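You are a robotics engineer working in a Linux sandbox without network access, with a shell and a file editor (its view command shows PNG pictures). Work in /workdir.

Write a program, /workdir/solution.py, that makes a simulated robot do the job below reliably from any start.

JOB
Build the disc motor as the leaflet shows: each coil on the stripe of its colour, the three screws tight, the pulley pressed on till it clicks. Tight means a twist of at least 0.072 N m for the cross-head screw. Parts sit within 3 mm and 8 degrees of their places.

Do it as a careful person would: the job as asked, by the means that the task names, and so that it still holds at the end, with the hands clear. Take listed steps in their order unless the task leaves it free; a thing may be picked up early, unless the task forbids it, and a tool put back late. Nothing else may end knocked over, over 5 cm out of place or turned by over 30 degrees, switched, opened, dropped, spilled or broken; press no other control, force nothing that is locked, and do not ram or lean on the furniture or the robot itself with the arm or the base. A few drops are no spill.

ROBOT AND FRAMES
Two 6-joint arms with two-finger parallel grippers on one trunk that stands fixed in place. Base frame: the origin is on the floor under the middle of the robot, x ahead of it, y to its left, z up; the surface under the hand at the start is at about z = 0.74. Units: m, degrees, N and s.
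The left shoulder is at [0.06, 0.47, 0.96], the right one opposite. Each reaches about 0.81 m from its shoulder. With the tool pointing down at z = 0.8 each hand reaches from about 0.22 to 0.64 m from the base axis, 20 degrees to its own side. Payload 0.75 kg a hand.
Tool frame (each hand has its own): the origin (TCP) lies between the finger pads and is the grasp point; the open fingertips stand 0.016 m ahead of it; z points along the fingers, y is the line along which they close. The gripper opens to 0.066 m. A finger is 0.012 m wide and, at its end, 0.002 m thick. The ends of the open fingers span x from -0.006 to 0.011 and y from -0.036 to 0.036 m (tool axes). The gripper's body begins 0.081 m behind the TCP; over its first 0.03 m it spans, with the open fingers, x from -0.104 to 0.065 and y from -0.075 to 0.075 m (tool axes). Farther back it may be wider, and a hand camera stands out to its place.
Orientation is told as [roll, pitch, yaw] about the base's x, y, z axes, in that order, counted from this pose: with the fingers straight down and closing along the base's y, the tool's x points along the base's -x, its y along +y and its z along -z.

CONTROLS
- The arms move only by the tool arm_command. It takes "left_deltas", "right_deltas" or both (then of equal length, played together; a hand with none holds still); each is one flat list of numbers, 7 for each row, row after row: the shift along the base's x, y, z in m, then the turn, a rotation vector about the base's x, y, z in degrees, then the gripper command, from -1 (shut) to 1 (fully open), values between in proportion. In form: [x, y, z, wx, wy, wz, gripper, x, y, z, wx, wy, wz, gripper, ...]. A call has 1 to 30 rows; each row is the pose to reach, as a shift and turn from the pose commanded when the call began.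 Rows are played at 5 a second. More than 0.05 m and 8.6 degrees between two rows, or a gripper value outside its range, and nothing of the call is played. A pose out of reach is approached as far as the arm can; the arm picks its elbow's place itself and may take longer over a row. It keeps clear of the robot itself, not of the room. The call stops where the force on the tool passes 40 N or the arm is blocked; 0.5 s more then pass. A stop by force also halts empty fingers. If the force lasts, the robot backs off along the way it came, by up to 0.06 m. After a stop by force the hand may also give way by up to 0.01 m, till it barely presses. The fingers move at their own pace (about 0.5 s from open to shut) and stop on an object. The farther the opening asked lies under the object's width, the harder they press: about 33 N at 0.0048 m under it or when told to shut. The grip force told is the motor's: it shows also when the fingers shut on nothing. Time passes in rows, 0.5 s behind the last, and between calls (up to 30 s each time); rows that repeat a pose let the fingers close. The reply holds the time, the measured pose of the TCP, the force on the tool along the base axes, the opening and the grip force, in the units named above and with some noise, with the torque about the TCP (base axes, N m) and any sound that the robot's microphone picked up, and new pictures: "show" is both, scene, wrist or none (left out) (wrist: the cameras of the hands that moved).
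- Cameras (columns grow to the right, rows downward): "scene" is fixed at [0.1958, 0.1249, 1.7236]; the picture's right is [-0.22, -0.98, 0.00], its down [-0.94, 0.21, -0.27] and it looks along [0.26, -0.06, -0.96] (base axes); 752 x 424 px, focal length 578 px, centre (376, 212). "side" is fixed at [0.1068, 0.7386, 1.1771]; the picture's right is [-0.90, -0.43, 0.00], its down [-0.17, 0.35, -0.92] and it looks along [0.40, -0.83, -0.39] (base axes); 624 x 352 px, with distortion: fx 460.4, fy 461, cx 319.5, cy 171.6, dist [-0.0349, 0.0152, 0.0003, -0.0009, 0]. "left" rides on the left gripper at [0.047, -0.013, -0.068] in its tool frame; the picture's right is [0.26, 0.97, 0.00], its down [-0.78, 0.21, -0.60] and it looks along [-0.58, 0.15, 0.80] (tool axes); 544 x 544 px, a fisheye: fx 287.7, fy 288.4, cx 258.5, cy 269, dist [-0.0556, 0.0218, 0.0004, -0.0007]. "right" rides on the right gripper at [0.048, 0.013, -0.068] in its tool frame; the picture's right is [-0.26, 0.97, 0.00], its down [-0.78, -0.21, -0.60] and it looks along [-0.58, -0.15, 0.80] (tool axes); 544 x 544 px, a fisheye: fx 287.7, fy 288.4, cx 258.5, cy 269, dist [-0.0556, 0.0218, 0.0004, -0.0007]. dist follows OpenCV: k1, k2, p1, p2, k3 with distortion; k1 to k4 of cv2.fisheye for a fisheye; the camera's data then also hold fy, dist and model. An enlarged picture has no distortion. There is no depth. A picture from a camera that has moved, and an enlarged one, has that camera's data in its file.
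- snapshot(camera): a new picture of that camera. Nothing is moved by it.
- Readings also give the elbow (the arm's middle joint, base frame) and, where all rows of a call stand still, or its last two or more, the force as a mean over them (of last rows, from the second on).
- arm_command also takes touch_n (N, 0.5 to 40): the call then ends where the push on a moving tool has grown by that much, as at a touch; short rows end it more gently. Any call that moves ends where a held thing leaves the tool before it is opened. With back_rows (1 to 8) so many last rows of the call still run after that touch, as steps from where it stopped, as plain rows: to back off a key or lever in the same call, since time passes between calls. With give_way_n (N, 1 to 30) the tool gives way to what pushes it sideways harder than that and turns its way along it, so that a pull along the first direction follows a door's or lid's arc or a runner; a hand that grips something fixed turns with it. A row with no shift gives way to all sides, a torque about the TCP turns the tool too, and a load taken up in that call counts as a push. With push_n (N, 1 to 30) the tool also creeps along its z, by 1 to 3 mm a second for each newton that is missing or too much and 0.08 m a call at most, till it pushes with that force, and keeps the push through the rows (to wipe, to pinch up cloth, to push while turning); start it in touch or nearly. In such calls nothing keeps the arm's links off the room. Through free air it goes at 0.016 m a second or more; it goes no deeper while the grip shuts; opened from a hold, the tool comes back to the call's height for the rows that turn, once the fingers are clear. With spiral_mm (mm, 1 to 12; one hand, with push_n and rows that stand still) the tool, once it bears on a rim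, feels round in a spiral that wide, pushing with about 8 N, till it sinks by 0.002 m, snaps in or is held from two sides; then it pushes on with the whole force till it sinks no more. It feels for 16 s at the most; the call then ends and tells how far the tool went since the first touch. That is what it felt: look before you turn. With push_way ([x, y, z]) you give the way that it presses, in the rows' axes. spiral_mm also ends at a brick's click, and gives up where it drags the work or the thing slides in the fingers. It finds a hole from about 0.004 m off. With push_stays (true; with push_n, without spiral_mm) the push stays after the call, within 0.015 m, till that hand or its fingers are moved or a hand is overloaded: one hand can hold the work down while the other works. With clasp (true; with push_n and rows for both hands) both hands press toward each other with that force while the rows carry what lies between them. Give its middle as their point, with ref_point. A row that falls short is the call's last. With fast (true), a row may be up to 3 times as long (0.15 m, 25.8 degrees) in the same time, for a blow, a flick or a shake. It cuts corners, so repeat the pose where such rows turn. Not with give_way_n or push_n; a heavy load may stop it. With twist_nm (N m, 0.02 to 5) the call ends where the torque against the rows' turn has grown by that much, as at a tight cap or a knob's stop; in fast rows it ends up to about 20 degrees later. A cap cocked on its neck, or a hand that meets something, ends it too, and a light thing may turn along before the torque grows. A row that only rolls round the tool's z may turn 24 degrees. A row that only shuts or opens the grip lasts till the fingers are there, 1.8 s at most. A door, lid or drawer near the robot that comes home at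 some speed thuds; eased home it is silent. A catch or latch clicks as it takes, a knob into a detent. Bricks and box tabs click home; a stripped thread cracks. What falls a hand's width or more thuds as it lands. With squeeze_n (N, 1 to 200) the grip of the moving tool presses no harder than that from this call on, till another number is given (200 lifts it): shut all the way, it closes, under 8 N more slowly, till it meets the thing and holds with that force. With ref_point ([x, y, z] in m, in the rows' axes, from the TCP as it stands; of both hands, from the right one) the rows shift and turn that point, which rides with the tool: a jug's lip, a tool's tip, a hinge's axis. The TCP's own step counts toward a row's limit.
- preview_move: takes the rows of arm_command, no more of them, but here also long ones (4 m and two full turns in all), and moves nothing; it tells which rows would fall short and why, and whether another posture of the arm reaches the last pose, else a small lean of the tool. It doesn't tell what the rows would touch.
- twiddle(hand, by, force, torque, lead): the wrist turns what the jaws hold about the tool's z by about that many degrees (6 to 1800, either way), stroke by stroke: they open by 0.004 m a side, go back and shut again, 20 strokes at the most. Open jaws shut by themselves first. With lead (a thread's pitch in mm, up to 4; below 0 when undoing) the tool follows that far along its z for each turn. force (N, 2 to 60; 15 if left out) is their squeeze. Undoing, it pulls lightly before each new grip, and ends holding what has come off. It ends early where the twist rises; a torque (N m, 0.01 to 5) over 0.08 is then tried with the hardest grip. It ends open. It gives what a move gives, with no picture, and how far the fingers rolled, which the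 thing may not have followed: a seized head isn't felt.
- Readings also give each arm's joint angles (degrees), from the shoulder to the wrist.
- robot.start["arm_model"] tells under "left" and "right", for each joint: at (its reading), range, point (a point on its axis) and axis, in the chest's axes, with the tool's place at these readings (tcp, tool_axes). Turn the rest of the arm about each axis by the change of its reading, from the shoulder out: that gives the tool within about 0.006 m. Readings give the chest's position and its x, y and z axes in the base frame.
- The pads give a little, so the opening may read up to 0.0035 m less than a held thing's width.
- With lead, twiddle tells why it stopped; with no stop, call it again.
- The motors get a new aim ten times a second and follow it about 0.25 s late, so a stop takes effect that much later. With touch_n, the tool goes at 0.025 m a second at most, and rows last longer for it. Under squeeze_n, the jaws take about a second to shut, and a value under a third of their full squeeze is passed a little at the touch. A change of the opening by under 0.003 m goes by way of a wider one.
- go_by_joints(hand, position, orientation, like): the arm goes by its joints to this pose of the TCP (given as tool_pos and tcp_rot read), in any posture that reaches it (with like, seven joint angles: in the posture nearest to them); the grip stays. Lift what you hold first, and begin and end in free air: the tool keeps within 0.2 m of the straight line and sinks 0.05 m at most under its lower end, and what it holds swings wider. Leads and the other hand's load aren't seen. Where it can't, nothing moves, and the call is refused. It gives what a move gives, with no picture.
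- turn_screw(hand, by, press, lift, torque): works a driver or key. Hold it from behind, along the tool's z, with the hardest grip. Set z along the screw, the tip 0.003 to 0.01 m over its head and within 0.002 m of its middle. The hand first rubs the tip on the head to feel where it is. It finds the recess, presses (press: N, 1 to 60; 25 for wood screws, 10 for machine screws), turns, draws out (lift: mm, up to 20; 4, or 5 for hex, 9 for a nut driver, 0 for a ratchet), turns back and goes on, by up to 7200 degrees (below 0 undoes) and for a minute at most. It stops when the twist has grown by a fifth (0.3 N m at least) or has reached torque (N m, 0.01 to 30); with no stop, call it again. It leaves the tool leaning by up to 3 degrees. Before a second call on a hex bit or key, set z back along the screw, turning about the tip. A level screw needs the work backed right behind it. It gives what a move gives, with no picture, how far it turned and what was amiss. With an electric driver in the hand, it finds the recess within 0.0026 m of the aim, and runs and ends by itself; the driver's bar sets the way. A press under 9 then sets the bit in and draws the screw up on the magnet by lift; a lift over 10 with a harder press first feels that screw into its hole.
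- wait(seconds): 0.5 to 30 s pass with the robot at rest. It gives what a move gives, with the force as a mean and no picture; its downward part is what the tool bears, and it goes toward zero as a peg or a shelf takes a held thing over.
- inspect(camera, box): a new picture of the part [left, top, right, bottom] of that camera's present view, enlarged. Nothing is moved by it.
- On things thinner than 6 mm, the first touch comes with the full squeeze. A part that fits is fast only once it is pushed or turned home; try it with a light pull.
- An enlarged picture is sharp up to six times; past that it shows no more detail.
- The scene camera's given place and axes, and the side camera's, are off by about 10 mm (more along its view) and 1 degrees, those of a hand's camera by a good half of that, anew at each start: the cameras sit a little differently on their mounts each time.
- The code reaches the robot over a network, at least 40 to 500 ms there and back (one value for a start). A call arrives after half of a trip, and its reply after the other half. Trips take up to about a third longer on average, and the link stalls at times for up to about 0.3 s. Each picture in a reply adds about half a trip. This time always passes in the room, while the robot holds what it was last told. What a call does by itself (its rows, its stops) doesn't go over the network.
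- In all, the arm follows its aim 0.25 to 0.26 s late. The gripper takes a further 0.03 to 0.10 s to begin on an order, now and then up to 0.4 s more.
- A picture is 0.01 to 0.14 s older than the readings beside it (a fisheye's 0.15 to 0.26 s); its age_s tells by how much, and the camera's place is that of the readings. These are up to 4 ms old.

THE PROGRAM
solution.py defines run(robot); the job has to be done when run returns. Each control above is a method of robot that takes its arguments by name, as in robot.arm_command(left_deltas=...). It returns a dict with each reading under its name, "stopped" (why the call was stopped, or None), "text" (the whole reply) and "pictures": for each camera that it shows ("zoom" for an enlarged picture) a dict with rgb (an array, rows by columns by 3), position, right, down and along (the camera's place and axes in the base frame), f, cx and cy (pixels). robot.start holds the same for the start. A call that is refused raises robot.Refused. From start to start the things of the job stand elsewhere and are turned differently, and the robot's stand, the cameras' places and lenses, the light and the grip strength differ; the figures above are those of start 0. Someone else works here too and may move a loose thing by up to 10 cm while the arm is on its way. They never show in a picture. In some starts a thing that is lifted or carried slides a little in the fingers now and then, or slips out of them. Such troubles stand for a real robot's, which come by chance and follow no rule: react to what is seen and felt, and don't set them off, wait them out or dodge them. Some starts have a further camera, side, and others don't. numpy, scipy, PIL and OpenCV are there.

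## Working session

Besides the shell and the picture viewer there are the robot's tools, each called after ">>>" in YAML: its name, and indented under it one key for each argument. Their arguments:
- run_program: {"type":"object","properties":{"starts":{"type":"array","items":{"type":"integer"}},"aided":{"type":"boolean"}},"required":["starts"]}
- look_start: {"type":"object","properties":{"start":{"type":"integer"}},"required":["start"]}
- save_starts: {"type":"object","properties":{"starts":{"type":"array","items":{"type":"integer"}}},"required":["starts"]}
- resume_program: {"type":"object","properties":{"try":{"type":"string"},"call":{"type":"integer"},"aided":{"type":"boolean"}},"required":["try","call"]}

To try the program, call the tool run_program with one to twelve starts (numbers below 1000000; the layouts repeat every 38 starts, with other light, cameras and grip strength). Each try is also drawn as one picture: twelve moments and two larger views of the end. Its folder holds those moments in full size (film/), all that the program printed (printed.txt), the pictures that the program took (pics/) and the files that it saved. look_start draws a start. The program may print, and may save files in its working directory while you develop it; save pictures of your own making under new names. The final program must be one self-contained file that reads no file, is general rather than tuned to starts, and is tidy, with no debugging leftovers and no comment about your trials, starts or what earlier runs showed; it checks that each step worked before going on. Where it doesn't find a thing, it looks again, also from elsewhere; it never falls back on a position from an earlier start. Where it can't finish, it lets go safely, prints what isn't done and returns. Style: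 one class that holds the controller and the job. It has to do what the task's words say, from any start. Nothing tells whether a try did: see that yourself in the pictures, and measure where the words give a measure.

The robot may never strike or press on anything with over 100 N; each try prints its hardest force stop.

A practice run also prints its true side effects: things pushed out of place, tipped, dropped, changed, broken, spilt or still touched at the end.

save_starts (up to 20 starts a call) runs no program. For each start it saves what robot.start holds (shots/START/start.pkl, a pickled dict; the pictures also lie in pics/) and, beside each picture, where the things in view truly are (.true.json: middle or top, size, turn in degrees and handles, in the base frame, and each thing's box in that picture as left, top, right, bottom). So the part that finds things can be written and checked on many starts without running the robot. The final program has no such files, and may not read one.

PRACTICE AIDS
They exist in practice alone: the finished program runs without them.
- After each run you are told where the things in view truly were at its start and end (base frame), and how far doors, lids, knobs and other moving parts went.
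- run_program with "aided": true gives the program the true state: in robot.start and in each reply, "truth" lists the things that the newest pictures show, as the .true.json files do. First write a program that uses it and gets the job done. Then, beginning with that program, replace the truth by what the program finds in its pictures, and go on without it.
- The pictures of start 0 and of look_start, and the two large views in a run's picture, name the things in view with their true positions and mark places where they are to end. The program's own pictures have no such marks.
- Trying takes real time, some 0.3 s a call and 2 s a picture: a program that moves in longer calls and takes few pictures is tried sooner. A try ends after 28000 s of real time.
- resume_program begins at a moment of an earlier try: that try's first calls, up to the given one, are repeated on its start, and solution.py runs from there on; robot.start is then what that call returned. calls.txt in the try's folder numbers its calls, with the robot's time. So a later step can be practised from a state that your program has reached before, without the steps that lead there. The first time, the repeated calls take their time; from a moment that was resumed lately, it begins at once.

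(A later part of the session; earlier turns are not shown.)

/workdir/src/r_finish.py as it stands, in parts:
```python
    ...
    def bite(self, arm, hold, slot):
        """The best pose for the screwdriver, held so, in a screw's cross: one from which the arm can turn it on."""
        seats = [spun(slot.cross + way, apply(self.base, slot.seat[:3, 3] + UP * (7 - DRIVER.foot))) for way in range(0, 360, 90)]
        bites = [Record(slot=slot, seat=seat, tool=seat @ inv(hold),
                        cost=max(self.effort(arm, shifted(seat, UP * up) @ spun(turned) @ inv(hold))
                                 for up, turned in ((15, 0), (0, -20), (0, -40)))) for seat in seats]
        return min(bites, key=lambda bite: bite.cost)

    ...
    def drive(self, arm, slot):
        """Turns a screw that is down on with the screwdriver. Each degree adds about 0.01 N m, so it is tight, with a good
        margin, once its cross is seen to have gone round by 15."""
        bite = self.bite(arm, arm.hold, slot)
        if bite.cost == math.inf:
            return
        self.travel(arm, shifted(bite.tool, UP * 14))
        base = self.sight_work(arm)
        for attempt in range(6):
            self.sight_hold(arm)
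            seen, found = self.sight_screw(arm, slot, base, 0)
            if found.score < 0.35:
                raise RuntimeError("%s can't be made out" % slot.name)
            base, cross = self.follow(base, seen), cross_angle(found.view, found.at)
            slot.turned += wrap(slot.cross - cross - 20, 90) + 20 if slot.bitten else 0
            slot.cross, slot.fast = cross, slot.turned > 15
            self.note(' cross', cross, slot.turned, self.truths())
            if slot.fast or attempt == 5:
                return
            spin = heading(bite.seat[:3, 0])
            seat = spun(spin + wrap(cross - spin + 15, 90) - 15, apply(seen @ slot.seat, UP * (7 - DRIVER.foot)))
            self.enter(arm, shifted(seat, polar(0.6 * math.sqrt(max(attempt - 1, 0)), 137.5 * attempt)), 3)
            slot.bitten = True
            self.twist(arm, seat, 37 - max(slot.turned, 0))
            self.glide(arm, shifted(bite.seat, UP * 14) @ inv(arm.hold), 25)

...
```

```bash
cd /workdir && sed -i 's/for up, turned in ((15, 0), (0, -20), (0, -40))/for up, turned in ((18, 0), (0, -20), (0, -40))/; s/shifted(bite.tool, UP \* 14))/shifted(bite.tool, UP * 18))/; s/shifted(bite.seat, UP \* 14) @ inv/shifted(bite.seat, UP * 18) @ inv/' src/r_finish.py && ls shots | tr '\n' ' ' && (timeout 550 python3 v/t9.py 22 0 1 2 3 4 5 6 7 8 9 10 11 12 > v/t9a.txt 2>&1 & timeout 550 python3 v/t9.py 22 13 14 15 16 17 18 19 20 21 22 23 24 25 > v/t9b.txt 2>&1; wait; cat v/t9a.txt v/t9b.txt | cut -c1-190)
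```

```text
0 1 10 11 12 13 14 15 16 17 18 19 2 20 21 22 23 24 25 3 4 5 6 7 8 9 ===== 0 [480. -70.]
red coil [ 70. 383.   0.] t0: l cost 5.8 (take 0.0 tilt 0 elb 62; end 3.1 tilt 0 elb 65) pitch 0 w24 -> [-85. 160.   9.] t0 2.8s
yellow coil [ 12. 214.   9.] t0: l cost 4.1 (take 0.0 tilt 4 elb 57; end 3.3 tilt 9 elb 55) pitch 4 w24 -> [-85.  80.  10.] t4 2.0s
red coil [120. 105.   6.] t26: l cost 11.6 (take 3.4 tilt 38 elb 29; end 5.7 tilt 45 elb 55) pitch 64 w24 -> [-85.  80.  13.] t19 1.8s
yellow coil [119. -37.   6.] t28: r cost 7.7 (take 1.5 tilt 32 elb 40; end 2.1 tilt 35 elb 59) pitch 50 w26 -> [  75. -260.   12.] t14 1.7s
===== 1 [ 480. -170.]
red coil [119.  63.   6.] t30: r cost 7.5 (take 2.4 tilt 34 elb 39; end 1.3 tilt 34 elb 53) pitch 49 w26 -> [  35. -380.    3.] t14 2.8s
yellow coil [ 49. 378.   1.] t0: l cost 3.8 (take 0.1 tilt 0 elb 54; end 1.7 tilt 0 elb 72) pitch 0 w24 -> [-145.  240.    9.] t0 2.9s
blue coil [120. 182.   6.] t23: l cost 11.8 (take 2.4 tilt 40 elb 34; end 3.9 tilt 40 elb 59) pitch 59 w28 -> [-145.  240.   13.] t19 1.3s
red coil [ 33. 274.  11.] t0: l cost 4.8 (take 0.5 tilt 14 elb 47; end 1.8 tilt 9 elb 83) pitch 14 w24 -> [-145.  240.   10.] t4 1.7s
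yellow coil [134. 264.   6.] t90: l cost 36.8 (take 2.6 tilt 39 elb 34; end 16.6 tilt 39 elb 42) pitch 130 w28 -> [-85.  80.  14.] t90 1.9s
===== 2 [ 480. -170.]
yellow coil [ 98. 319.   0.] t0: l cost 5.1 (take 0.3 tilt 19 elb 52; end 2.4 tilt 24 elb 55) pitch 19 w24 -> [-25. 160.  10.] t4 1.6s
blue coil [-37. 379.   0.] t0: l cost 4.5 (take 0.1 tilt 9 elb 86; end 2.7 tilt 19 elb 48) pitch 9 w24 -> [-25. 160.  11.] t9 1.7s
red coil [ 18. 299.   0.] t0: l cost 3.0 (take 0.2 tilt 14 elb 58; end 2.4 tilt 14 elb 52) pitch 14 w24 -> [-85. 160.   9.] t0 1.8s
yellow coil [140. 237.   0.] t0: l cost 7.6 (take 1.6 tilt 35 elb 37; end 2.6 tilt 25 elb 54) pitch 34 w28 -> [-25. 160.  11.] t9 1.3s
===== 3 [ 480. -120.]
red coil [117. 316.   0.] t0: l cost 4.1 (take 0.4 tilt 19 elb 51; end 3.5 tilt 19 elb 53) pitch 19 w26 -> [-85.  80.   9.] t0 1.9s
blue coil [ 62. 295.   6.] t26: l cost 7.1 (take 0.3 tilt 20 elb 64; end 2.5 tilt 9 elb 54) pitch 9 w26 -> [-45. 160.   9.] t0 1.5s
===== 4 [480. -70.]
red coil [ 10. 284.   9.] t0: l cost 3.7 (take 0.1 tilt 4 elb 68; end 3.9 tilt 9 elb 55) pitch 4 w24 -> [-85.  80.  10.] t4 2.0s
yellow coil [-12. 113.   9.] t0: l cost 4.6 (take 0.5 tilt 14 elb 53; end 3.3 tilt 9 elb 55) pitch 14 w24 -> [-85.  80.  10.] t4 2.6s
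blue coil [106. 120.   9.] t0: l cost 6.0 (take 1.3 tilt 29 elb 38; end 4.4 tilt 19 elb 67) pitch 29 w26 -> [-85.  80.  11.] t9 1.7s
yellow coil [108. 191.   9.] t0: l cost 4.3 (take 0.5 tilt 25 elb 50; end 3.6 tilt 19 elb 68) pitch 25 w26 -> [-85.  80.  10.] t4 1.5s
blue coil [ 85. 316.   0.] t0: l cost 4.3 (take 0.1 tilt 4 elb 54; end 4.1 tilt 9 elb 55) pitch 4 w24 -> [-85.  80.  10.] t4 1.6s
===== 5 [ 530. -120.]
red coil [ 26. 282.  11.] t4: l cost 7.9 (take 0.2 tilt 13 elb 54; end 2.9 tilt 9 elb 52) pitch 9 w26 -> [-85. 160.   9.] t0 1.7s
yellow coil [121. -15.   7.] t30: r cost 15.1 (take 8.1 tilt 30 elb 25; end 2.0 tilt 30 elb 59) pitch 50 w28 -> [  75. -260.   13.] t19 1.5s
red coil [116. 288.   7.] t26: l cost 12.8 (take 1.3 tilt 32 elb 41; end 3.9 tilt 25 elb 68) pitch 45 w26 -> [-85. 160.  13.] t19 1.4s
yellow coil [120.  42.   5.] t24 NO PLAN
sleeve [  7. 166.   6.] t7: l cost 7.5 (take 4.0 tilt 16 elb 31; end 1.1 tilt 9 elb 72) pitch 10 w18 -> [-145.  180.    7.] t0 6.6s
===== 6 [ 480. -170.]
yellow coil [120. 284.   5.] t30: l cost 9.8 (take 1.9 tilt 23 elb 30; end 4.0 tilt 30 elb 61) pitch 54 w26 -> [-45. 180.  13.] t24 1.6s
red coil [-56. 338.   0.] t0: l cost 5.1 (take 0.1 tilt 9 elb 86; end 2.4 tilt 14 elb 52) pitch 9 w24 -> [-45. 180.  10.] t4 1.8s
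yellow coil [ 99. 241.   9.] t0: l cost 6.4 (take 1.0 tilt 29 elb 45; end 2.5 tilt 19 elb 58) pitch 29 w24 -> [-45. 180.  11.] t9 1.5s
blue coil [118. 134.   6.] t28: r cost 10.7 (take 2.1 tilt 33 elb 32; end 2.3 tilt 40 elb 57) pitch 59 w28 -> [  35. -380.    4.] t19 1.7s
===== 7 [ 480. -170.]
red coil [ 76. 318.   0.] t0: l cost 2.9 (take 0.3 tilt 14 elb 51; end 3.1 tilt 9 elb 61) pitch 14 w26 -> [-145.  160.   10.] t4 1.6s
yellow coil [-11. 314.   0.] t0: l cost 2.2 (take 0.0 tilt 4 elb 66; end 3.0 tilt 4 elb 54) pitch 4 w24 -> [-145.  160.    9.] t0 1.6s
===== 8 [480. -70.]
red coil [135. -51.   4.] t91: r cost 47.5 (take 4.2 tilt 15 elb 24; end 12.2 tilt 14 elb 53) pitch 105 w28 -> [  55. -380.    5.] t90 2.2s
red coil [  55. -380.    5.] t90: r cost 15.7 (take 0.3 tilt 14 elb 93; end 8.4 tilt 50 elb 68) pitch 75 w28 -> [-145.  -40.   14.] t25 1.7s
yellow coil [119. 125.   6.] t26: l cost 10.2 (take 2.3 tilt 33 elb 33; end 4.1 tilt 45 elb 58) pitch 59 w24 -> [-145.  180.   12.] t14 1.4s
red coil [117. 324.   2.] t1: l cost 6.2 (take 0.2 tilt 11 elb 50; end 2.1 tilt 9 elb 92) pitch 9 w24 -> [-145.  180.    9.] t0 1.9s
yellow coil [173. 253.   0.] t1: l cost 8.8 (take 1.5 tilt 26 elb 35; end 2.5 tilt 14 elb 93) pitch 24 w24 -> [-145.  180.   11.] t9 1.4s
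blue coil [ 49. 229.  10.] t1: l cost 8.6 (take 0.6 tilt 1 elb 41; end 2.0 tilt 0 elb 82) pitch 0 w26 -> [-145.  180.    9.] t0 1.9s
===== 9 [480.  30.]
===== 10 [ 480. -170.]
red coil [-54. 307.   0.] t0: l cost 2.1 (take 0.0 tilt 4 elb 73; end 2.3 tilt 4 elb 54) pitch 4 w24 -> [-145.  160.    9.] t0 1.6s
red coil [125.  61.   4.] t21: r cost 7.7 (take 2.4 tilt 26 elb 34; end 0.8 tilt 30 elb 55) pitch 40 w28 -> [  35. -380.    2.] t9 2.3s
rotor [ 30. 333.  22.] t0: l cost 25.9 (take 0.0 tilt 4 elb 56; end 3.8 tilt 4 elb 94) pitch 4 w8 -> [-145.  320.   22.] t0 1.6s
===== 11 [480. -70.]
red coil [ 10. 218.   9.] t0: l cost 5.8 (take 0.0 tilt 4 elb 59; end 2.5 tilt 4 elb 87) pitch 4 w24 -> [-145.  180.    9.] t0 2.5s
yellow coil [ 70. 207.   9.] t0: l cost 7.3 (take 1.4 tilt 19 elb 59; end 2.9 tilt 9 elb 91) pitch 19 w24 -> [-145.  180.   11.] t9 2.4s
red coil [103. 317.   0.] t0: l cost 11.4 (take 0.3 tilt 9 elb 48; end 3.0 tilt 9 elb 92) pitch 9 w24 -> [-145.  180.    9.] t0 2.0s
yellow coil [146. 285.   0.] t0: l cost 9.4 (take 0.6 tilt 19 elb 45; end 2.9 tilt 9 elb 91) pitch 19 w24 -> [-145.  180.   11.] t9 2.3s
blue coil [119. -51.   6.] t27: r cost 8.2 (take 1.2 tilt 20 elb 36; end 2.5 tilt 24 elb 69) pitch 45 w26 -> [  75. -120.   13.] t19 1.5s
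sleeve [-180. -173.    0.] t90: r cost 8.7 (take 0.2 tilt 14 elb 103; end 8.8 tilt 44 elb 57) pitch 105 w18 -> [-145.  -40.   10.] t29 7.3s
===== 12 [480. -70.]
yellow coil [-56. 313.   0.] t0: l cost 4.0 (take 0.0 tilt 4 elb 93; end 3.3 tilt 9 elb 55) pitch 4 w24 -> [-85.  80.  10.] t4 2.0s
blue coil [119.  76.   6.] t37: l cost 17.9 (take 6.9 tilt 46 elb 32; end 7.0 tilt 45 elb 55) pitch 70 w28 -> [-85.  80.  14.] t24 1.8s
red coil [113. 347.   0.] t0: l cost 5.1 (take 0.1 tilt 9 elb 55; end 3.8 tilt 9 elb 55) pitch 9 w24 -> [-85.  80.   9.] t0 1.9s
yellow coil [-139.  310.    0.] t0: l cost 5.1 (take 0.1 tilt 4 elb 109; end 3.4 tilt 9 elb 55) pitch 4 w24 -> [-85.  80.  10.] t4 1.9s
blue coil [ 62. 316.   0.] t0: l cost 4.3 (take 0.0 tilt 4 elb 59; end 4.1 tilt 9 elb 55) pitch 4 w24 -> [-85.  80.  10.] t4 1.6s
===== 13 [480. -70.]
red coil [ 72. 216.  11.] t1: l cost 3.9 (take 0.2 tilt 16 elb 55; end 3.9 tilt 9 elb 55) pitch 14 w24 -> [-85.  80.  10.] t4 2.1s
yellow coil [-35. 304.   0.] t0: l cost 4.8 (take 0.8 tilt 4 elb 87; end 3.3 tilt 9 elb 55) pitch 4 w24 -> [-85.  80.  10.] t4 2.8s
yellow coil [ 97. 281.   9.] t0: l cost 5.8 (take 0.2 tilt 9 elb 51; end 1.7 tilt 9 elb 92) pitch 9 w24 -> [-145.  180.    9.] t0 1.7s
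===== 14 [480. -70.]
red coil [ 92. 182.  11.] t0: l cost 4.6 (take 0.6 tilt 20 elb 46; end 3.9 tilt 14 elb 61) pitch 20 w26 -> [-85.  80.  10.] t4 1.8s
yellow coil [108.   7.  10.] t0: r cost 10.6 (take 5.2 tilt 34 elb 26; end 1.1 tilt 19 elb 67) pitch 34 w28 -> [  75. -120.   12.] t14 2.1s
red coil [-100.  319.    2.] t1: l cost 5.0 (take 0.0 tilt 5 elb 102; end 3.9 tilt 9 elb 55) pitch 4 w24 -> [-85.  80.  10.] t4 2.0s
yellow coil [241. 241.   2.] t2: l cost 13.3 (take 5.8 tilt 52 elb 35; end 4.9 tilt 30 elb 69) pitch 50 w28 -> [-85.  80.  13.] t19 1.3s
blue coil [ 23. 264.  10.] t2: l cost 4.3 (take 0.0 tilt 5 elb 66; end 4.1 tilt 9 elb 55) pitch 4 w24 -> [-85.  80.  10.] t4 1.6s
===== 15 [480. -70.]
red coil [128. 217.   0.] t0: l cost 13.3 (take 0.9 tilt 25 elb 43; end 3.2 tilt 14 elb 72) pitch 24 w26 -> [ 95. 380.   2.] t9 2.1s
yellow coil [  1. 155.   9.] t0: l cost 4.1 (take 0.1 tilt 9 elb 54; end 3.3 tilt 9 elb 55) pitch 9 w24 -> [-85.  80.   9.] t0 2.6s
red coil [ 78. 315.   0.] t0: l cost 3.6 (take 0.0 tilt 4 elb 57; end 3.3 tilt 9 elb 55) pitch 4 w24 -> [-85.  80.  10.] t4 1.6s
yellow coil [ 11. 356.   0.] t0: l cost 6.7 (take 0.0 tilt 0 elb 77; end 3.1 tilt 0 elb 65) pitch 0 w24 -> [-85. 160.   9.] t0 1.8s
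blue coil [106.  75.   9.] t0: l cost 11.6 (take 2.4 tilt 39 elb 36; end 4.0 tilt 25 elb 57) pitch 39 w28 -> [-85. 160.  12.] t14 1.8s
===== 16 [ 430. -170.]
red coil [ 73. 335.   2.] t0: l cost 3.1 (take 0.1 tilt 9 elb 66; end 2.0 tilt 14 elb 53) pitch 10 w24 -> [-25. 160.  10.] t4 1.8s
red coil [109. 230.  11.] t0: l cost 4.7 (take 1.3 tilt 25 elb 38; end 8.5 tilt 19 elb 60) pitch 25 w24 -> [-25. 160.  10.] t4 1.6s
yellow coil [ -0. 339.   2.] t0: l cost 3.3 (take 0.1 tilt 5 elb 75; end 2.1 tilt 14 elb 54) pitch 4 w24 -> [-25. 160.  11.] t9 1.8s
blue coil [131. 151.   3.] t91: r cost 43.3 (take 2.8 tilt 39 elb 40; end 11.9 tilt 34 elb 52) pitch 128 w24 -> [  35. -380.    5.] t95 3.1s
blue coil [  35. -380.    4.] t90: r cost 14.2 (take 0.3 tilt 10 elb 104; end 3.3 tilt 50 elb 55) pitch 80 w24 -> [  75. -260.   14.] t29 1.9s
===== 17 [480. -70.]
red coil [-107.  315.    0.] t0: l cost 5.7 (take 0.0 tilt 0 elb 100; end 1.6 tilt 0 elb 82) pitch 0 w24 -> [-145.  180.    9.] t0 2.0s
blue coil [200. 239.   0.] t0: l cost 7.7 (take 3.9 tilt 37 elb 39; end 7.6 tilt 29 elb 53) pitch 37 w24 -> [-145.  -40.   10.] t4 3.5s
red coil [ 42. 110.   9.] t0: l cost 10.8 (take 0.7 tilt 19 elb 43; end 2.3 tilt 9 elb 91) pitch 19 w24 -> [-145.  180.   11.] t9 1.9s
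yellow coil [109. 337.   0.] t0: l cost 5.7 (take 0.2 tilt 4 elb 48; end 1.6 tilt 4 elb 87) pitch 4 w24 -> [-145.  180.    9.] t0 1.8s
blue coil [ 29. 235.   9.] t0: l cost 5.9 (take 0.0 tilt 4 elb 58; end 1.6 tilt 4 elb 87) pitch 4 w24 -> [-145.  180.    9.] t0 1.6s
===== 18 [480. -70.]
yellow coil [ -2. 293.   6.] t32: l cost 3.5 (take 0.4 tilt 18 elb 87; end 3.3 tilt 9 elb 55) pitch 14 w26 -> [-85.  80.  10.] t4 2.1s
blue coil [180. 316.   0.] t0: l cost 5.4 (take 1.2 tilt 25 elb 38; end 4.2 tilt 19 elb 68) pitch 24 w24 -> [-85.  80.  10.] t4 1.7s
red coil [-10. 131.   9.] t0: l cost 4.5 (take 0.9 tilt 4 elb 37; end 3.3 tilt 9 elb 55) pitch 4 w24 -> [-85.  80.  10.] t4 2.7s
yellow coil [ 77. 311.   4.] t90: l cost 9.3 (take 2.1 tilt 45 elb 66; end 4.6 tilt 29 elb 55) pitch 45 w26 -> [-85.  80.  12.] t14 1.6s
blue coil [120.  20.   6.] t27: r cost 18.3 (take 10.2 tilt 43 elb 30; end 3.3 tilt 29 elb 72) pitch 56 w24 -> [  75. -120.   14.] t24 3.7s
===== 19 [ 480. -120.]
red coil [ -1. 158.  10.] t1: l cost 4.9 (take 0.3 tilt 16 elb 50; end 2.4 tilt 9 elb 64) pitch 14 w26 -> [-85. 160.  10.] t4 2.4s
yellow coil [ 88. 211.  10.] t0: l cost 5.0 (take 1.0 tilt 24 elb 41; end 2.6 tilt 14 elb 70) pitch 24 w26 -> [-85. 160.  11.] t9 1.6s
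yellow coil [103. 311.   5.] t97: l cost 16.3 (take 6.5 tilt 39 elb 41; end 3.0 tilt 40 elb 56) pitch 60 w28 -> [-145.  180.   13.] t19 2.9s
blue coil [ 26. 245.  10.] t0: l cost 4.9 (take 0.2 tilt 10 elb 52; end 0.9 tilt 9 elb 80) pitch 9 w26 -> [-145.  180.    9.] t0 2.0s
sleeve [-183.   76.    0.] t89: r cost 7.6 (take 0.8 tilt 24 elb 84; end 2.2 tilt 40 elb 53) pitch 64 w18 -> [  15. -340.    1.] t24 3.8s
===== 20 [480. -70.]
red coil [ 87. 324.   0.] t0: l cost 3.8 (take 0.2 tilt 4 elb 50; end 3.9 tilt 9 elb 55) pitch 4 w24 -> [-85.  80.  10.] t4 2.0s
blue coil [107.  82.   9.] t0: l cost 9.5 (take 1.9 tilt 39 elb 38; end 4.8 tilt 25 elb 70) pitch 39 w28 -> [-85.  80.  12.] t14 2.4s
red coil [-181.  213.    5.] t24: r cost 7.9 (take 0.9 tilt 30 elb 45; end 1.2 tilt 14 elb 79) pitch 24 w28 -> [  75. -260.   11.] t9 2.3s
yellow coil [-72. 310.   0.] t0: l cost 3.3 (take 0.0 tilt 4 elb 95; end 3.4 tilt 9 elb 55) pitch 4 w26 -> [-85.  80.  10.] t4 1.9s
blue coil [135. 188.   4.] t90: l cost 45.8 (take 1.4 tilt 30 elb 42; end 15.1 tilt 24 elb 55) pitch 120 w24 -> [-85.  80.  14.] t95 1.5s
blue coil [-85.  80.  13.] t90: r cost 13.8 (take 1.4 tilt 30 elb 76; end 8.2 tilt 44 elb 58) pitch 59 w24 -> [-145.  -40.   12.] t14 2.4s
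sleeve [120.  25.   1.] t38 NO PLAN
===== 21 [ 480. -120.]
red coil [106. 197.  11.] t0: l cost 6.5 (take 1.0 tilt 29 elb 44; end 2.7 tilt 19 elb 75) pitch 30 w26 -> [-85. 160.  11.] t9 1.5s
yellow coil [ -1. 211.  11.] t0: l cost 3.5 (take 0.1 tilt 9 elb 55; end 2.3 tilt 9 elb 64) pitch 9 w26 -> [-85. 160.   9.] t0 1.9s
yellow coil [136. -79.   6.] t87: r cost 45.3 (take 2.8 tilt 17 elb 30; end 11.4 tilt 14 elb 53) pitch 105 w28 -> [  55. -320.    5.] t90 2.2s
yellow coil [  55. -320.    5.] t90: r cost 15.6 (take 0.3 tilt 14 elb 93; end 3.1 tilt 45 elb 55) pitch 75 w28 -> [  -5. -380.    6.] t29 2.7s
blue coil [ 45. 346.   2.] t0: l cost 3.8 (take 0.0 tilt 0 elb 59; end 0.8 tilt 0 elb 69) pitch 0 w24 -> [-145.  180.    9.] t0 1.5s
===== 22 [ 480. -220.]
yellow coil [ 72. 318.   2.] t0: l cost 5.8 (take 0.7 tilt 20 elb 44; end 1.9 tilt 9 elb 89) pitch 19 w26 -> [-145.  320.    2.] t9 1.6s
blue coil [118.  25.   9.] t45: r cost 7.8 (take 2.2 tilt 9 elb 28; end 1.6 tilt 39 elb 57) pitch 54 w24 -> [  35. -320.    3.] t14 1.9s
yellow coil [123. 289.   3.] t2: l cost 9.3 (take 3.5 tilt 37 elb 30; end 2.2 tilt 25 elb 55) pitch 34 w24 -> [-145.  320.    2.] t9 1.6s
blue coil [-71. 311.   1.] t0: l cost 5.2 (take 0.2 tilt 10 elb 74; end 1.6 tilt 4 elb 84) pitch 9 w24 -> [-145.  320.    1.] t4 1.9s
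screw [-181. -104.   -5.] t85: r cost 50.7 (take 0.4 tilt 4 elb 122; end 23.3 tilt 0 elb 64) pitch 89 w9 -> [-145.  180.    5.] t90 8.1s
===== 23 [ 480. -170.]
red coil [ 57. 308.   4.] t90: l cost 6.8 (take 2.1 tilt 45 elb 64; end 2.6 tilt 29 elb 62) pitch 45 w24 -> [-145.  180.   12.] t14 1.5s
yellow coil [ 14. 318.   0.] t0: l cost 2.3 (take 0.0 tilt 4 elb 58; end 1.4 tilt 4 elb 61) pitch 4 w24 -> [-145.  180.    9.] t0 1.5s
yellow coil [ 96. 159.   9.] t0: r cost 6.7 (take 1.7 tilt 35 elb 36; end 0.8 tilt 19 elb 80) pitch 34 w28 -> [  95. -380.    3.] t14 1.3s
blue coil [179. 296.   0.] t0: l cost 6.9 (take 1.9 tilt 39 elb 39; end 2.5 tilt 19 elb 77) pitch 39 w26 -> [-145.  180.   13.] t19 1.3s
===== 24 [ 480. -170.]
red coil [ 83. 335.   0.] t0: l cost 3.8 (take 0.3 tilt 19 elb 58; end 4.1 tilt 29 elb 47) pitch 19 w24 -> [-85.  80.  11.] t9 2.3s
yellow coil [119. 280.   6.] t27: l cost 7.4 (take 1.5 tilt 24 elb 34; end 4.2 tilt 29 elb 46) pitch 45 w26 -> [-85.  80.  12.] t14 1.8s
red coil [-100.  312.    0.] t0: l cost 7.4 (take 0.0 tilt 0 elb 80; end 4.0 tilt 0 elb 90) pitch 0 w24 -> [-145.  320.    0.] t0 2.1s
yellow coil [119. 117.   6.] t27: r cost 8.1 (take 1.9 tilt 30 elb 32; end 1.9 tilt 40 elb 57) pitch 54 w26 -> [  35. -380.    3.] t14 1.5s
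blue coil [ -1. 294.   6.] t29: l cost 13.0 (take 0.5 tilt 24 elb 61; end 3.8 tilt 4 elb 86) pitch 9 w24 -> [-145.  320.    1.] t4 1.8s
===== 25 [480. -70.]
yellow coil [120. 317.   0.] t0: l cost 4.5 (take 0.3 tilt 14 elb 50; end 3.3 tilt 9 elb 55) pitch 14 w24 -> [-85.  80.  10.] t4 1.9s
red coil [106.  22.   9.] t0: r cost 7.3 (take 4.4 tilt 25 elb 25; end 0.4 tilt 19 elb 56) pitch 25 w24 -> [  35. -320.    1.] t4 1.8s
sleeve [-186.  174.    0.] t90: l cost 9.0 (take 1.2 tilt 35 elb 63; end 3.2 tilt 39 elb 61) pitch 125 w18 -> [-145.  180.    9.] t14 3.9s
```

```bash
cd /workdir && wc -l src/* && cat mk.sh && cat dev.py xh.py x12.py && ls runs | tail -20
```

```text
   103 src/a_geom.py
   294 src/b_view.py
   127 src/c_arm.py
   137 src/d_kit.py
    65 src/e_room.py
   117 src/e_set.py
   232 src/f_find.py
   191 src/m_motion.py
   161 src/n_look.py
   118 src/o_plan.py
    79 src/p_take.py
   194 src/q_put.py
   189 src/r_finish.py
    62 src/s_job.py
     2 src/z_run.py
  2071 total
#!/bin/bash
# mk.sh experiment.py [resume state]  |  mk.sh final
cd /workdir
if [ "$1" = final ]; then cat src/[a-z]_*.py > solution.py; else
{ cat src/[a-y]_*.py; if [ -n "$2" ]; then echo "RESUME='/workdir/runs/$2'"; else echo "RESUME=None"; fi; cat dev.py xh.py $1; } > solution.py; fi
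python3 -c "import ast;ast.parse(open('solution.py').read())"
import pickle, time, traceback, sys, copy, os
np.set_printoptions(precision=2, suppress=True, linewidth=200)
DEG = np.array([1, 1, 1, 57.296, 57.296, 57.296])
ALLKINDS = {k.name: k for k in KIT}


class Pick(pickle.Pickler):
    def persistent_id(self, o):
        if isinstance(o, Record) and 'grips' in vars(o) and ALLKINDS.get(o.name) is o: return ('kind', o.name)
        if isinstance(o, np.ndarray) and o.ndim == 3 and o.shape[2] == 3 and o.dtype == np.float32 and o.shape[0] > 100:
            return ('rgb', cv2.imencode('.jpg', o.round().astype('u1'), [1, 95])[1].tobytes())


class Unpick(pickle.Unpickler):
    def persistent_load(self, p):
        return ALLKINDS[p[1]] if p[0] == 'kind' else cv2.imdecode(np.frombuffer(p[1], 'u1'), 1).astype(np.float32)


class Dev(MotorBuilder):
    def __init__(self, robot):
        self.n, self.notes, self.shots, self.calls, self.t = 0, open('notes.txt', 'w'), [], [], 0
        self.pic0 = {k: v for k, v in robot.start.get('pictures', {}).items()}
        if RESUME:
            self.robot = robot
            vars(self).update(Unpick(open(RESUME, 'rb')).load())
            robot.start['pictures'] = pickle.load(open(RESUME.rsplit('/', 1)[0] + '/pic0.pkl', 'rb'))
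            self.pic0 = robot.start['pictures']; self.shots = []; self.calls = []
            self.relink()
        else:
            MotorBuilder.__init__(self, robot)
        pickle.dump(self.pic0, open('pic0.pkl', 'wb'))

    def relink(self):
        for old, new in zip(sum(self.steps, []), sum(leaflet_steps(self.stripes), [])):
            vars(old).update({k: v for k, v in vars(new).items() if k not in ('thing', 'fast', 'cross', 'bitten', 'turned')})
        fresh = MotorBuilder.__new__(MotorBuilder)
        for k, v in EXTRA.items(): vars(self).setdefault(k, v)

    def note(self, *a):
        print('%d t%.0f' % (self.n, self.t), *[round(float(x), 2) if isinstance(x, (float, np.floating)) else x for x in a], file=self.notes, flush=True)

    def truths(self):
        return [(t['yaw'], t['centre']) for t in self.reply.get('truth', []) if ('head screw' in t['name'] or 'driver' in t['name']) and t['centre'][2] > 0.8]

    def call(self, name, **k):
        try:
            r = MotorBuilder.call(self, name, **k)
        except self.robot.Refused as e:
            self.note('REFUSED', name, e); raise
        self.n += 1; self.t = r.get('time_s', self.t); self.reply = {a: b for a, b in r.items() if a != 'pictures'}
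        self.calls.append((self.n, name, k, self.reply, [a.aim for a in self.arms]))
        odd = [l for l in r['text'].split('\n') if any(w in l for w in ('sound', 'hear', 'click', 'thud', 'crack'))]
        if r.get('stopped') or odd:
            self.note('STOP/SOUND', name, r.get('stopped'), odd)
        return r

    def look(self, arm, *a, **k):
        v = MotorBuilder.look(self, arm, *a, **k)
        v.n = self.n; v.held = arm.held and arm.held.kind.name; v.hold = arm.hold; v.why = sys._getframe(1).f_code.co_name
        self.shots.append({**{k: x for k, x in vars(v).items() if k not in ('rgb', 'arm')}, 'hand': arm.hand}); return v

    def advance(self, slots):
        self.checkpoint()
        try:
            return MotorBuilder.advance(self, slots)
        except Exception as e:
            self.note('SETBACK', repr(e), traceback.format_exc() if not isinstance(e, RuntimeError) else ''); raise
        finally:
            if os.path.exists('/workdir/STOP') or time.time() > self.until: raise KeyError('stopped by hand')

    def checkpoint(self, tag=''):
        state = {k: v for k, v in vars(self).items() if k not in ('robot', 'notes', 'shots', 'calls', 'pic0', 'until')}
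        Pick(open('state_%d.pkl' % self.n, 'wb')).dump(state); self.note('CHECKPOINT', tag)

    def dump(self):
        Pick(open('log.pkl', 'wb')).dump(dict(shots=self.shots, calls=self.calls, base=self.base, arms=self.arms, things=self.things, stripes=self.stripes, steps=self.steps))


EXTRA = {}


def run(robot):
    d = Dev(robot); t0, c0 = time.time(), time.process_time(); d.until = t0 + 1e9
    try:
        experiment(d)
    except Exception:
        traceback.print_exc()
    d.dump(); print('real %.0f cpu %.0f robot %.0f calls %d' % (time.time() - t0, time.process_time() - c0, d.t, d.n))


def start_of(d):
    p = np.array(d.robot.start['left_tool_pos'])
    return next((int(s) for s in os.listdir('/workdir/shots') if np.abs(np.array(pickle.load(open('/workdir/shots/%s/start.pkl' % s, 'rb'))['left_tool_pos']) - p).max() < 6e-4), -1)


def steps(d, which, minutes=1e5):
    d.until = time.time() + 60 * minutes
    if not RESUME: d.take_stock(d.survey())
    for k in which: d.complete(d.steps[k])
    d.checkpoint('end'); d.withdraw()




def yaw_of(d, slot):
    p = apply(d.base, slot.seat[:3, 3]) / 1000
    T = [t for t in d.reply.get('truth', []) if 'head screw' in t['name'] and t['centre'][2] > 0.79]
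    D = [t for t in d.reply.get('truth', []) if 'driver' in t['name']]
    return [(t['yaw'], t['centre']) for t in T + D]


def rolls(d, arm, slot, step, count, opening, every=0, **k):
    start, r0 = arm.aim, arm.read
    for i in range(1, count + 1):
        aim = start @ spun(step * i)
        reply = d.send(arm, [aim] * 4, [opening] * 4, **k)
        got = heading((inv(r0) @ arm.read)[:3, 0])
        seen = ''
        if every and i % every == 0:
            d.look(arm, apply(d.base @ slot.seat, UP * 8), 24); seen = yaw_of(d, slot)
        d.note('roll', step * i, 'lag', wrap(step * i - got), 'T', float(np.dot(reply[arm.hand + '_wrist_torque'], arm.read[:3, 2])), np.array(reply[arm.hand + '_wrist_force']), 'gap', arm.gap, reply[arm.hand + '_finger_force'], 'z', tool_of(arm)[2, 3], seen)
        if 'crack' in reply['text'] or reply['stopped']: return True


def experiment(d):
    s = start_of(d); d.note('start', s)
    d.take_stock(d.survey())
    d.complete(d.steps[4])
    upright = s in (1, 22, 2)
    slot = d.steps[5][2 if upright else 0]
    for _ in range(8):
        if slot.thing is None:
            try: d.advance([slot])
            except RuntimeError: pass
    d.checkpoint('in'); d.run_down(slot); d.checkpoint('down')
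    thing = d.things[0]
    if upright:
        fan = d.fan(slot); arm = fan.arm
        d.travel(arm, fan.tool(0, apply(d.base, slot.seat[:3, 3] + UP * 24)), 19)
        base, found = d.sight_screw(arm, slot, d.sight_work(arm), 1.5); d.note('yaw', cross_angle(found.view, found.at), yaw_of(d, slot))
        goal = fan.tool(0, apply(base @ slot.seat, UP * 5.9)); d.glide(arm, goal); d.settle(arm, fan.point, apply(goal, fan.point), 0.7, (-0.5, 0.5), 4)
        rolls(d, arm, slot, 4, 6, 19); d.grip(arm, 12, 0, 0, squeeze_n=200)
        rolls(d, arm, slot, 4, 8, 0, 4)
        if s != 2: rolls(d, arm, slot, -4, 12, 0, 3)
        d.grip(arm, 19, 19); d.glide(arm, shifted(tool_of(arm), UP * 20))
        base, found = d.sight_screw(arm, slot, base, 1.5); slot.cross = cross_angle(found.view, found.at); d.note('yaw', slot.cross, yaw_of(d, slot))
        arm = d.arms[0]; grip = DRIVER.grips[0]
        for _ in range(4):
            tool = min([thing.at @ spun(w) @ holding(grip, 0) for w in (0, 180)], key=lambda t: d.effort(arm, t))
            if d.take(Record(arm=arm, thing=thing, grip=grip, hold=inv(tool) @ thing.at, take=Record(tool=tool, opening=46))): break
    else:
        for _ in range(4):
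            plan = d.plan(thing, d.bitings([slot]), 80); arm = plan.arm
            d.note('PLAN', arm.hand, plan.cost, plan.grip.width, np.degrees(joints_for(arm, plan.take.tool)).round(), np.degrees(joints_for(arm, plan.end.tool)).round(), angle(plan.hold[:3, 2], -UP))
            if d.take(plan): break
    d.sight_hold(arm); d.checkpoint('held')
    bite = d.bite(arm, arm.hold, slot)
    d.travel(arm, shifted(bite.tool, UP * 15))
    base = d.sight_work(arm)
    point = apply(arm.hold, UP * DRIVER.foot)
    if s == 2:
        for torque in (0.072, 0.072, 0.15, 0.3, 0.6, 1.2):
            d.sight_hold(arm); base, seat = d.sight_cross(arm, slot, base); d.note('yaw', yaw_of(d, slot))
            point = apply(arm.hold, UP * DRIVER.foot)
            d.glide(arm, shifted(seat, UP * 8) @ inv(arm.hold)); d.settle(arm, point, apply(seat, UP * (DRIVER.foot + 3)), 0.7, (3, 7))
            r = d.call('turn_screw', hand=arm.hand, by=120, press=10, lift=4, torque=torque)
            d.note('TURN', torque, r['stopped'], [l for l in r['text'].split('\n') if not l.startswith(('left', 'chest', 'right_j', 'right_e'))])
            d.take_over(arm); d.travel(arm, shifted(bite.tool, UP * 15))
            if 'crack' in r['text']: break
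    else:
        for rep in range(2):
            d.sight_hold(arm); base, seat = d.sight_cross(arm, slot, base); d.note('yaw', yaw_of(d, slot))
            point = apply(arm.hold, UP * DRIVER.foot)
            depth = d.enter(arm, seat, 3)
            d.dip(arm, point, apply(seat, UP * (DRIVER.foot - 4))); d.note('pressed', apply(tool_of(arm), point) - apply(seat, UP * DRIVER.foot), np.array(d.reply[arm.hand + '_wrist_force']))
            d.look(arm, apply(base @ slot.seat, UP * 8), 14)
            if upright:
                d.send(arm, [shifted(arm.aim, -UP * 6)] * 2, [0] * 2)
                if s == 22 and rep == 0: d.grip(arm, 0, 0, 0, squeeze_n=10)
                if s == 22 and rep == 1: d.grip(arm, 0, 0, 0, squeeze_n=200)
                if rolls(d, arm, slot, 3, 36, 0, 2): break
            else:
                for k in range(1, 8):
                    q = [joints_for(arm, shifted(seat, -UP * 5) @ spun(-t) @ inv(arm.hold)) for t in (8 * k - 4, 8 * k)]
                    if freedom(q[1]) < -1: break
                    reply = d.play(arm, q, free=False)
                    d.look(arm, apply(base @ slot.seat, UP * 8), 14)
                    d.note('cone', 8 * k, heading((inv(seat) @ tool_of(arm) @ arm.hold)[:3, 0]), apply(tool_of(arm), point) - apply(seat, UP * DRIVER.foot), np.array(reply[arm.hand + '_wrist_force']), np.array(reply[arm.hand + '_wrist_torque']), arm.gap, yaw_of(d, slot))
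            d.step(arm, np.zeros(3), free=False)
            d.glide(arm, shifted(tool_of(arm), UP * 15))
            d.sight_hold(arm); base, seat = d.sight_cross(arm, slot, base); d.note('yaw', yaw_of(d, slot))
            bite = d.bite(arm, arm.hold, slot)
            if bite.cost == math.inf: break
            d.travel(arm, shifted(bite.tool, UP * 15))
    d.glide(arm, shifted(tool_of(arm), UP * 15)); d.grip(arm, 0, 0, squeeze_n=200)
    d.stow(arm)
    d.withdraw()
028_start19
028_start21
028_start22
028_start5
028_start8
028_start9
029_start0
029_start1
029_start2
029_start9
030_start1
030_start3
030_start5
030_start9
031_start0
031_start1
031_start2
031_start22
031_start5
031_start9
```

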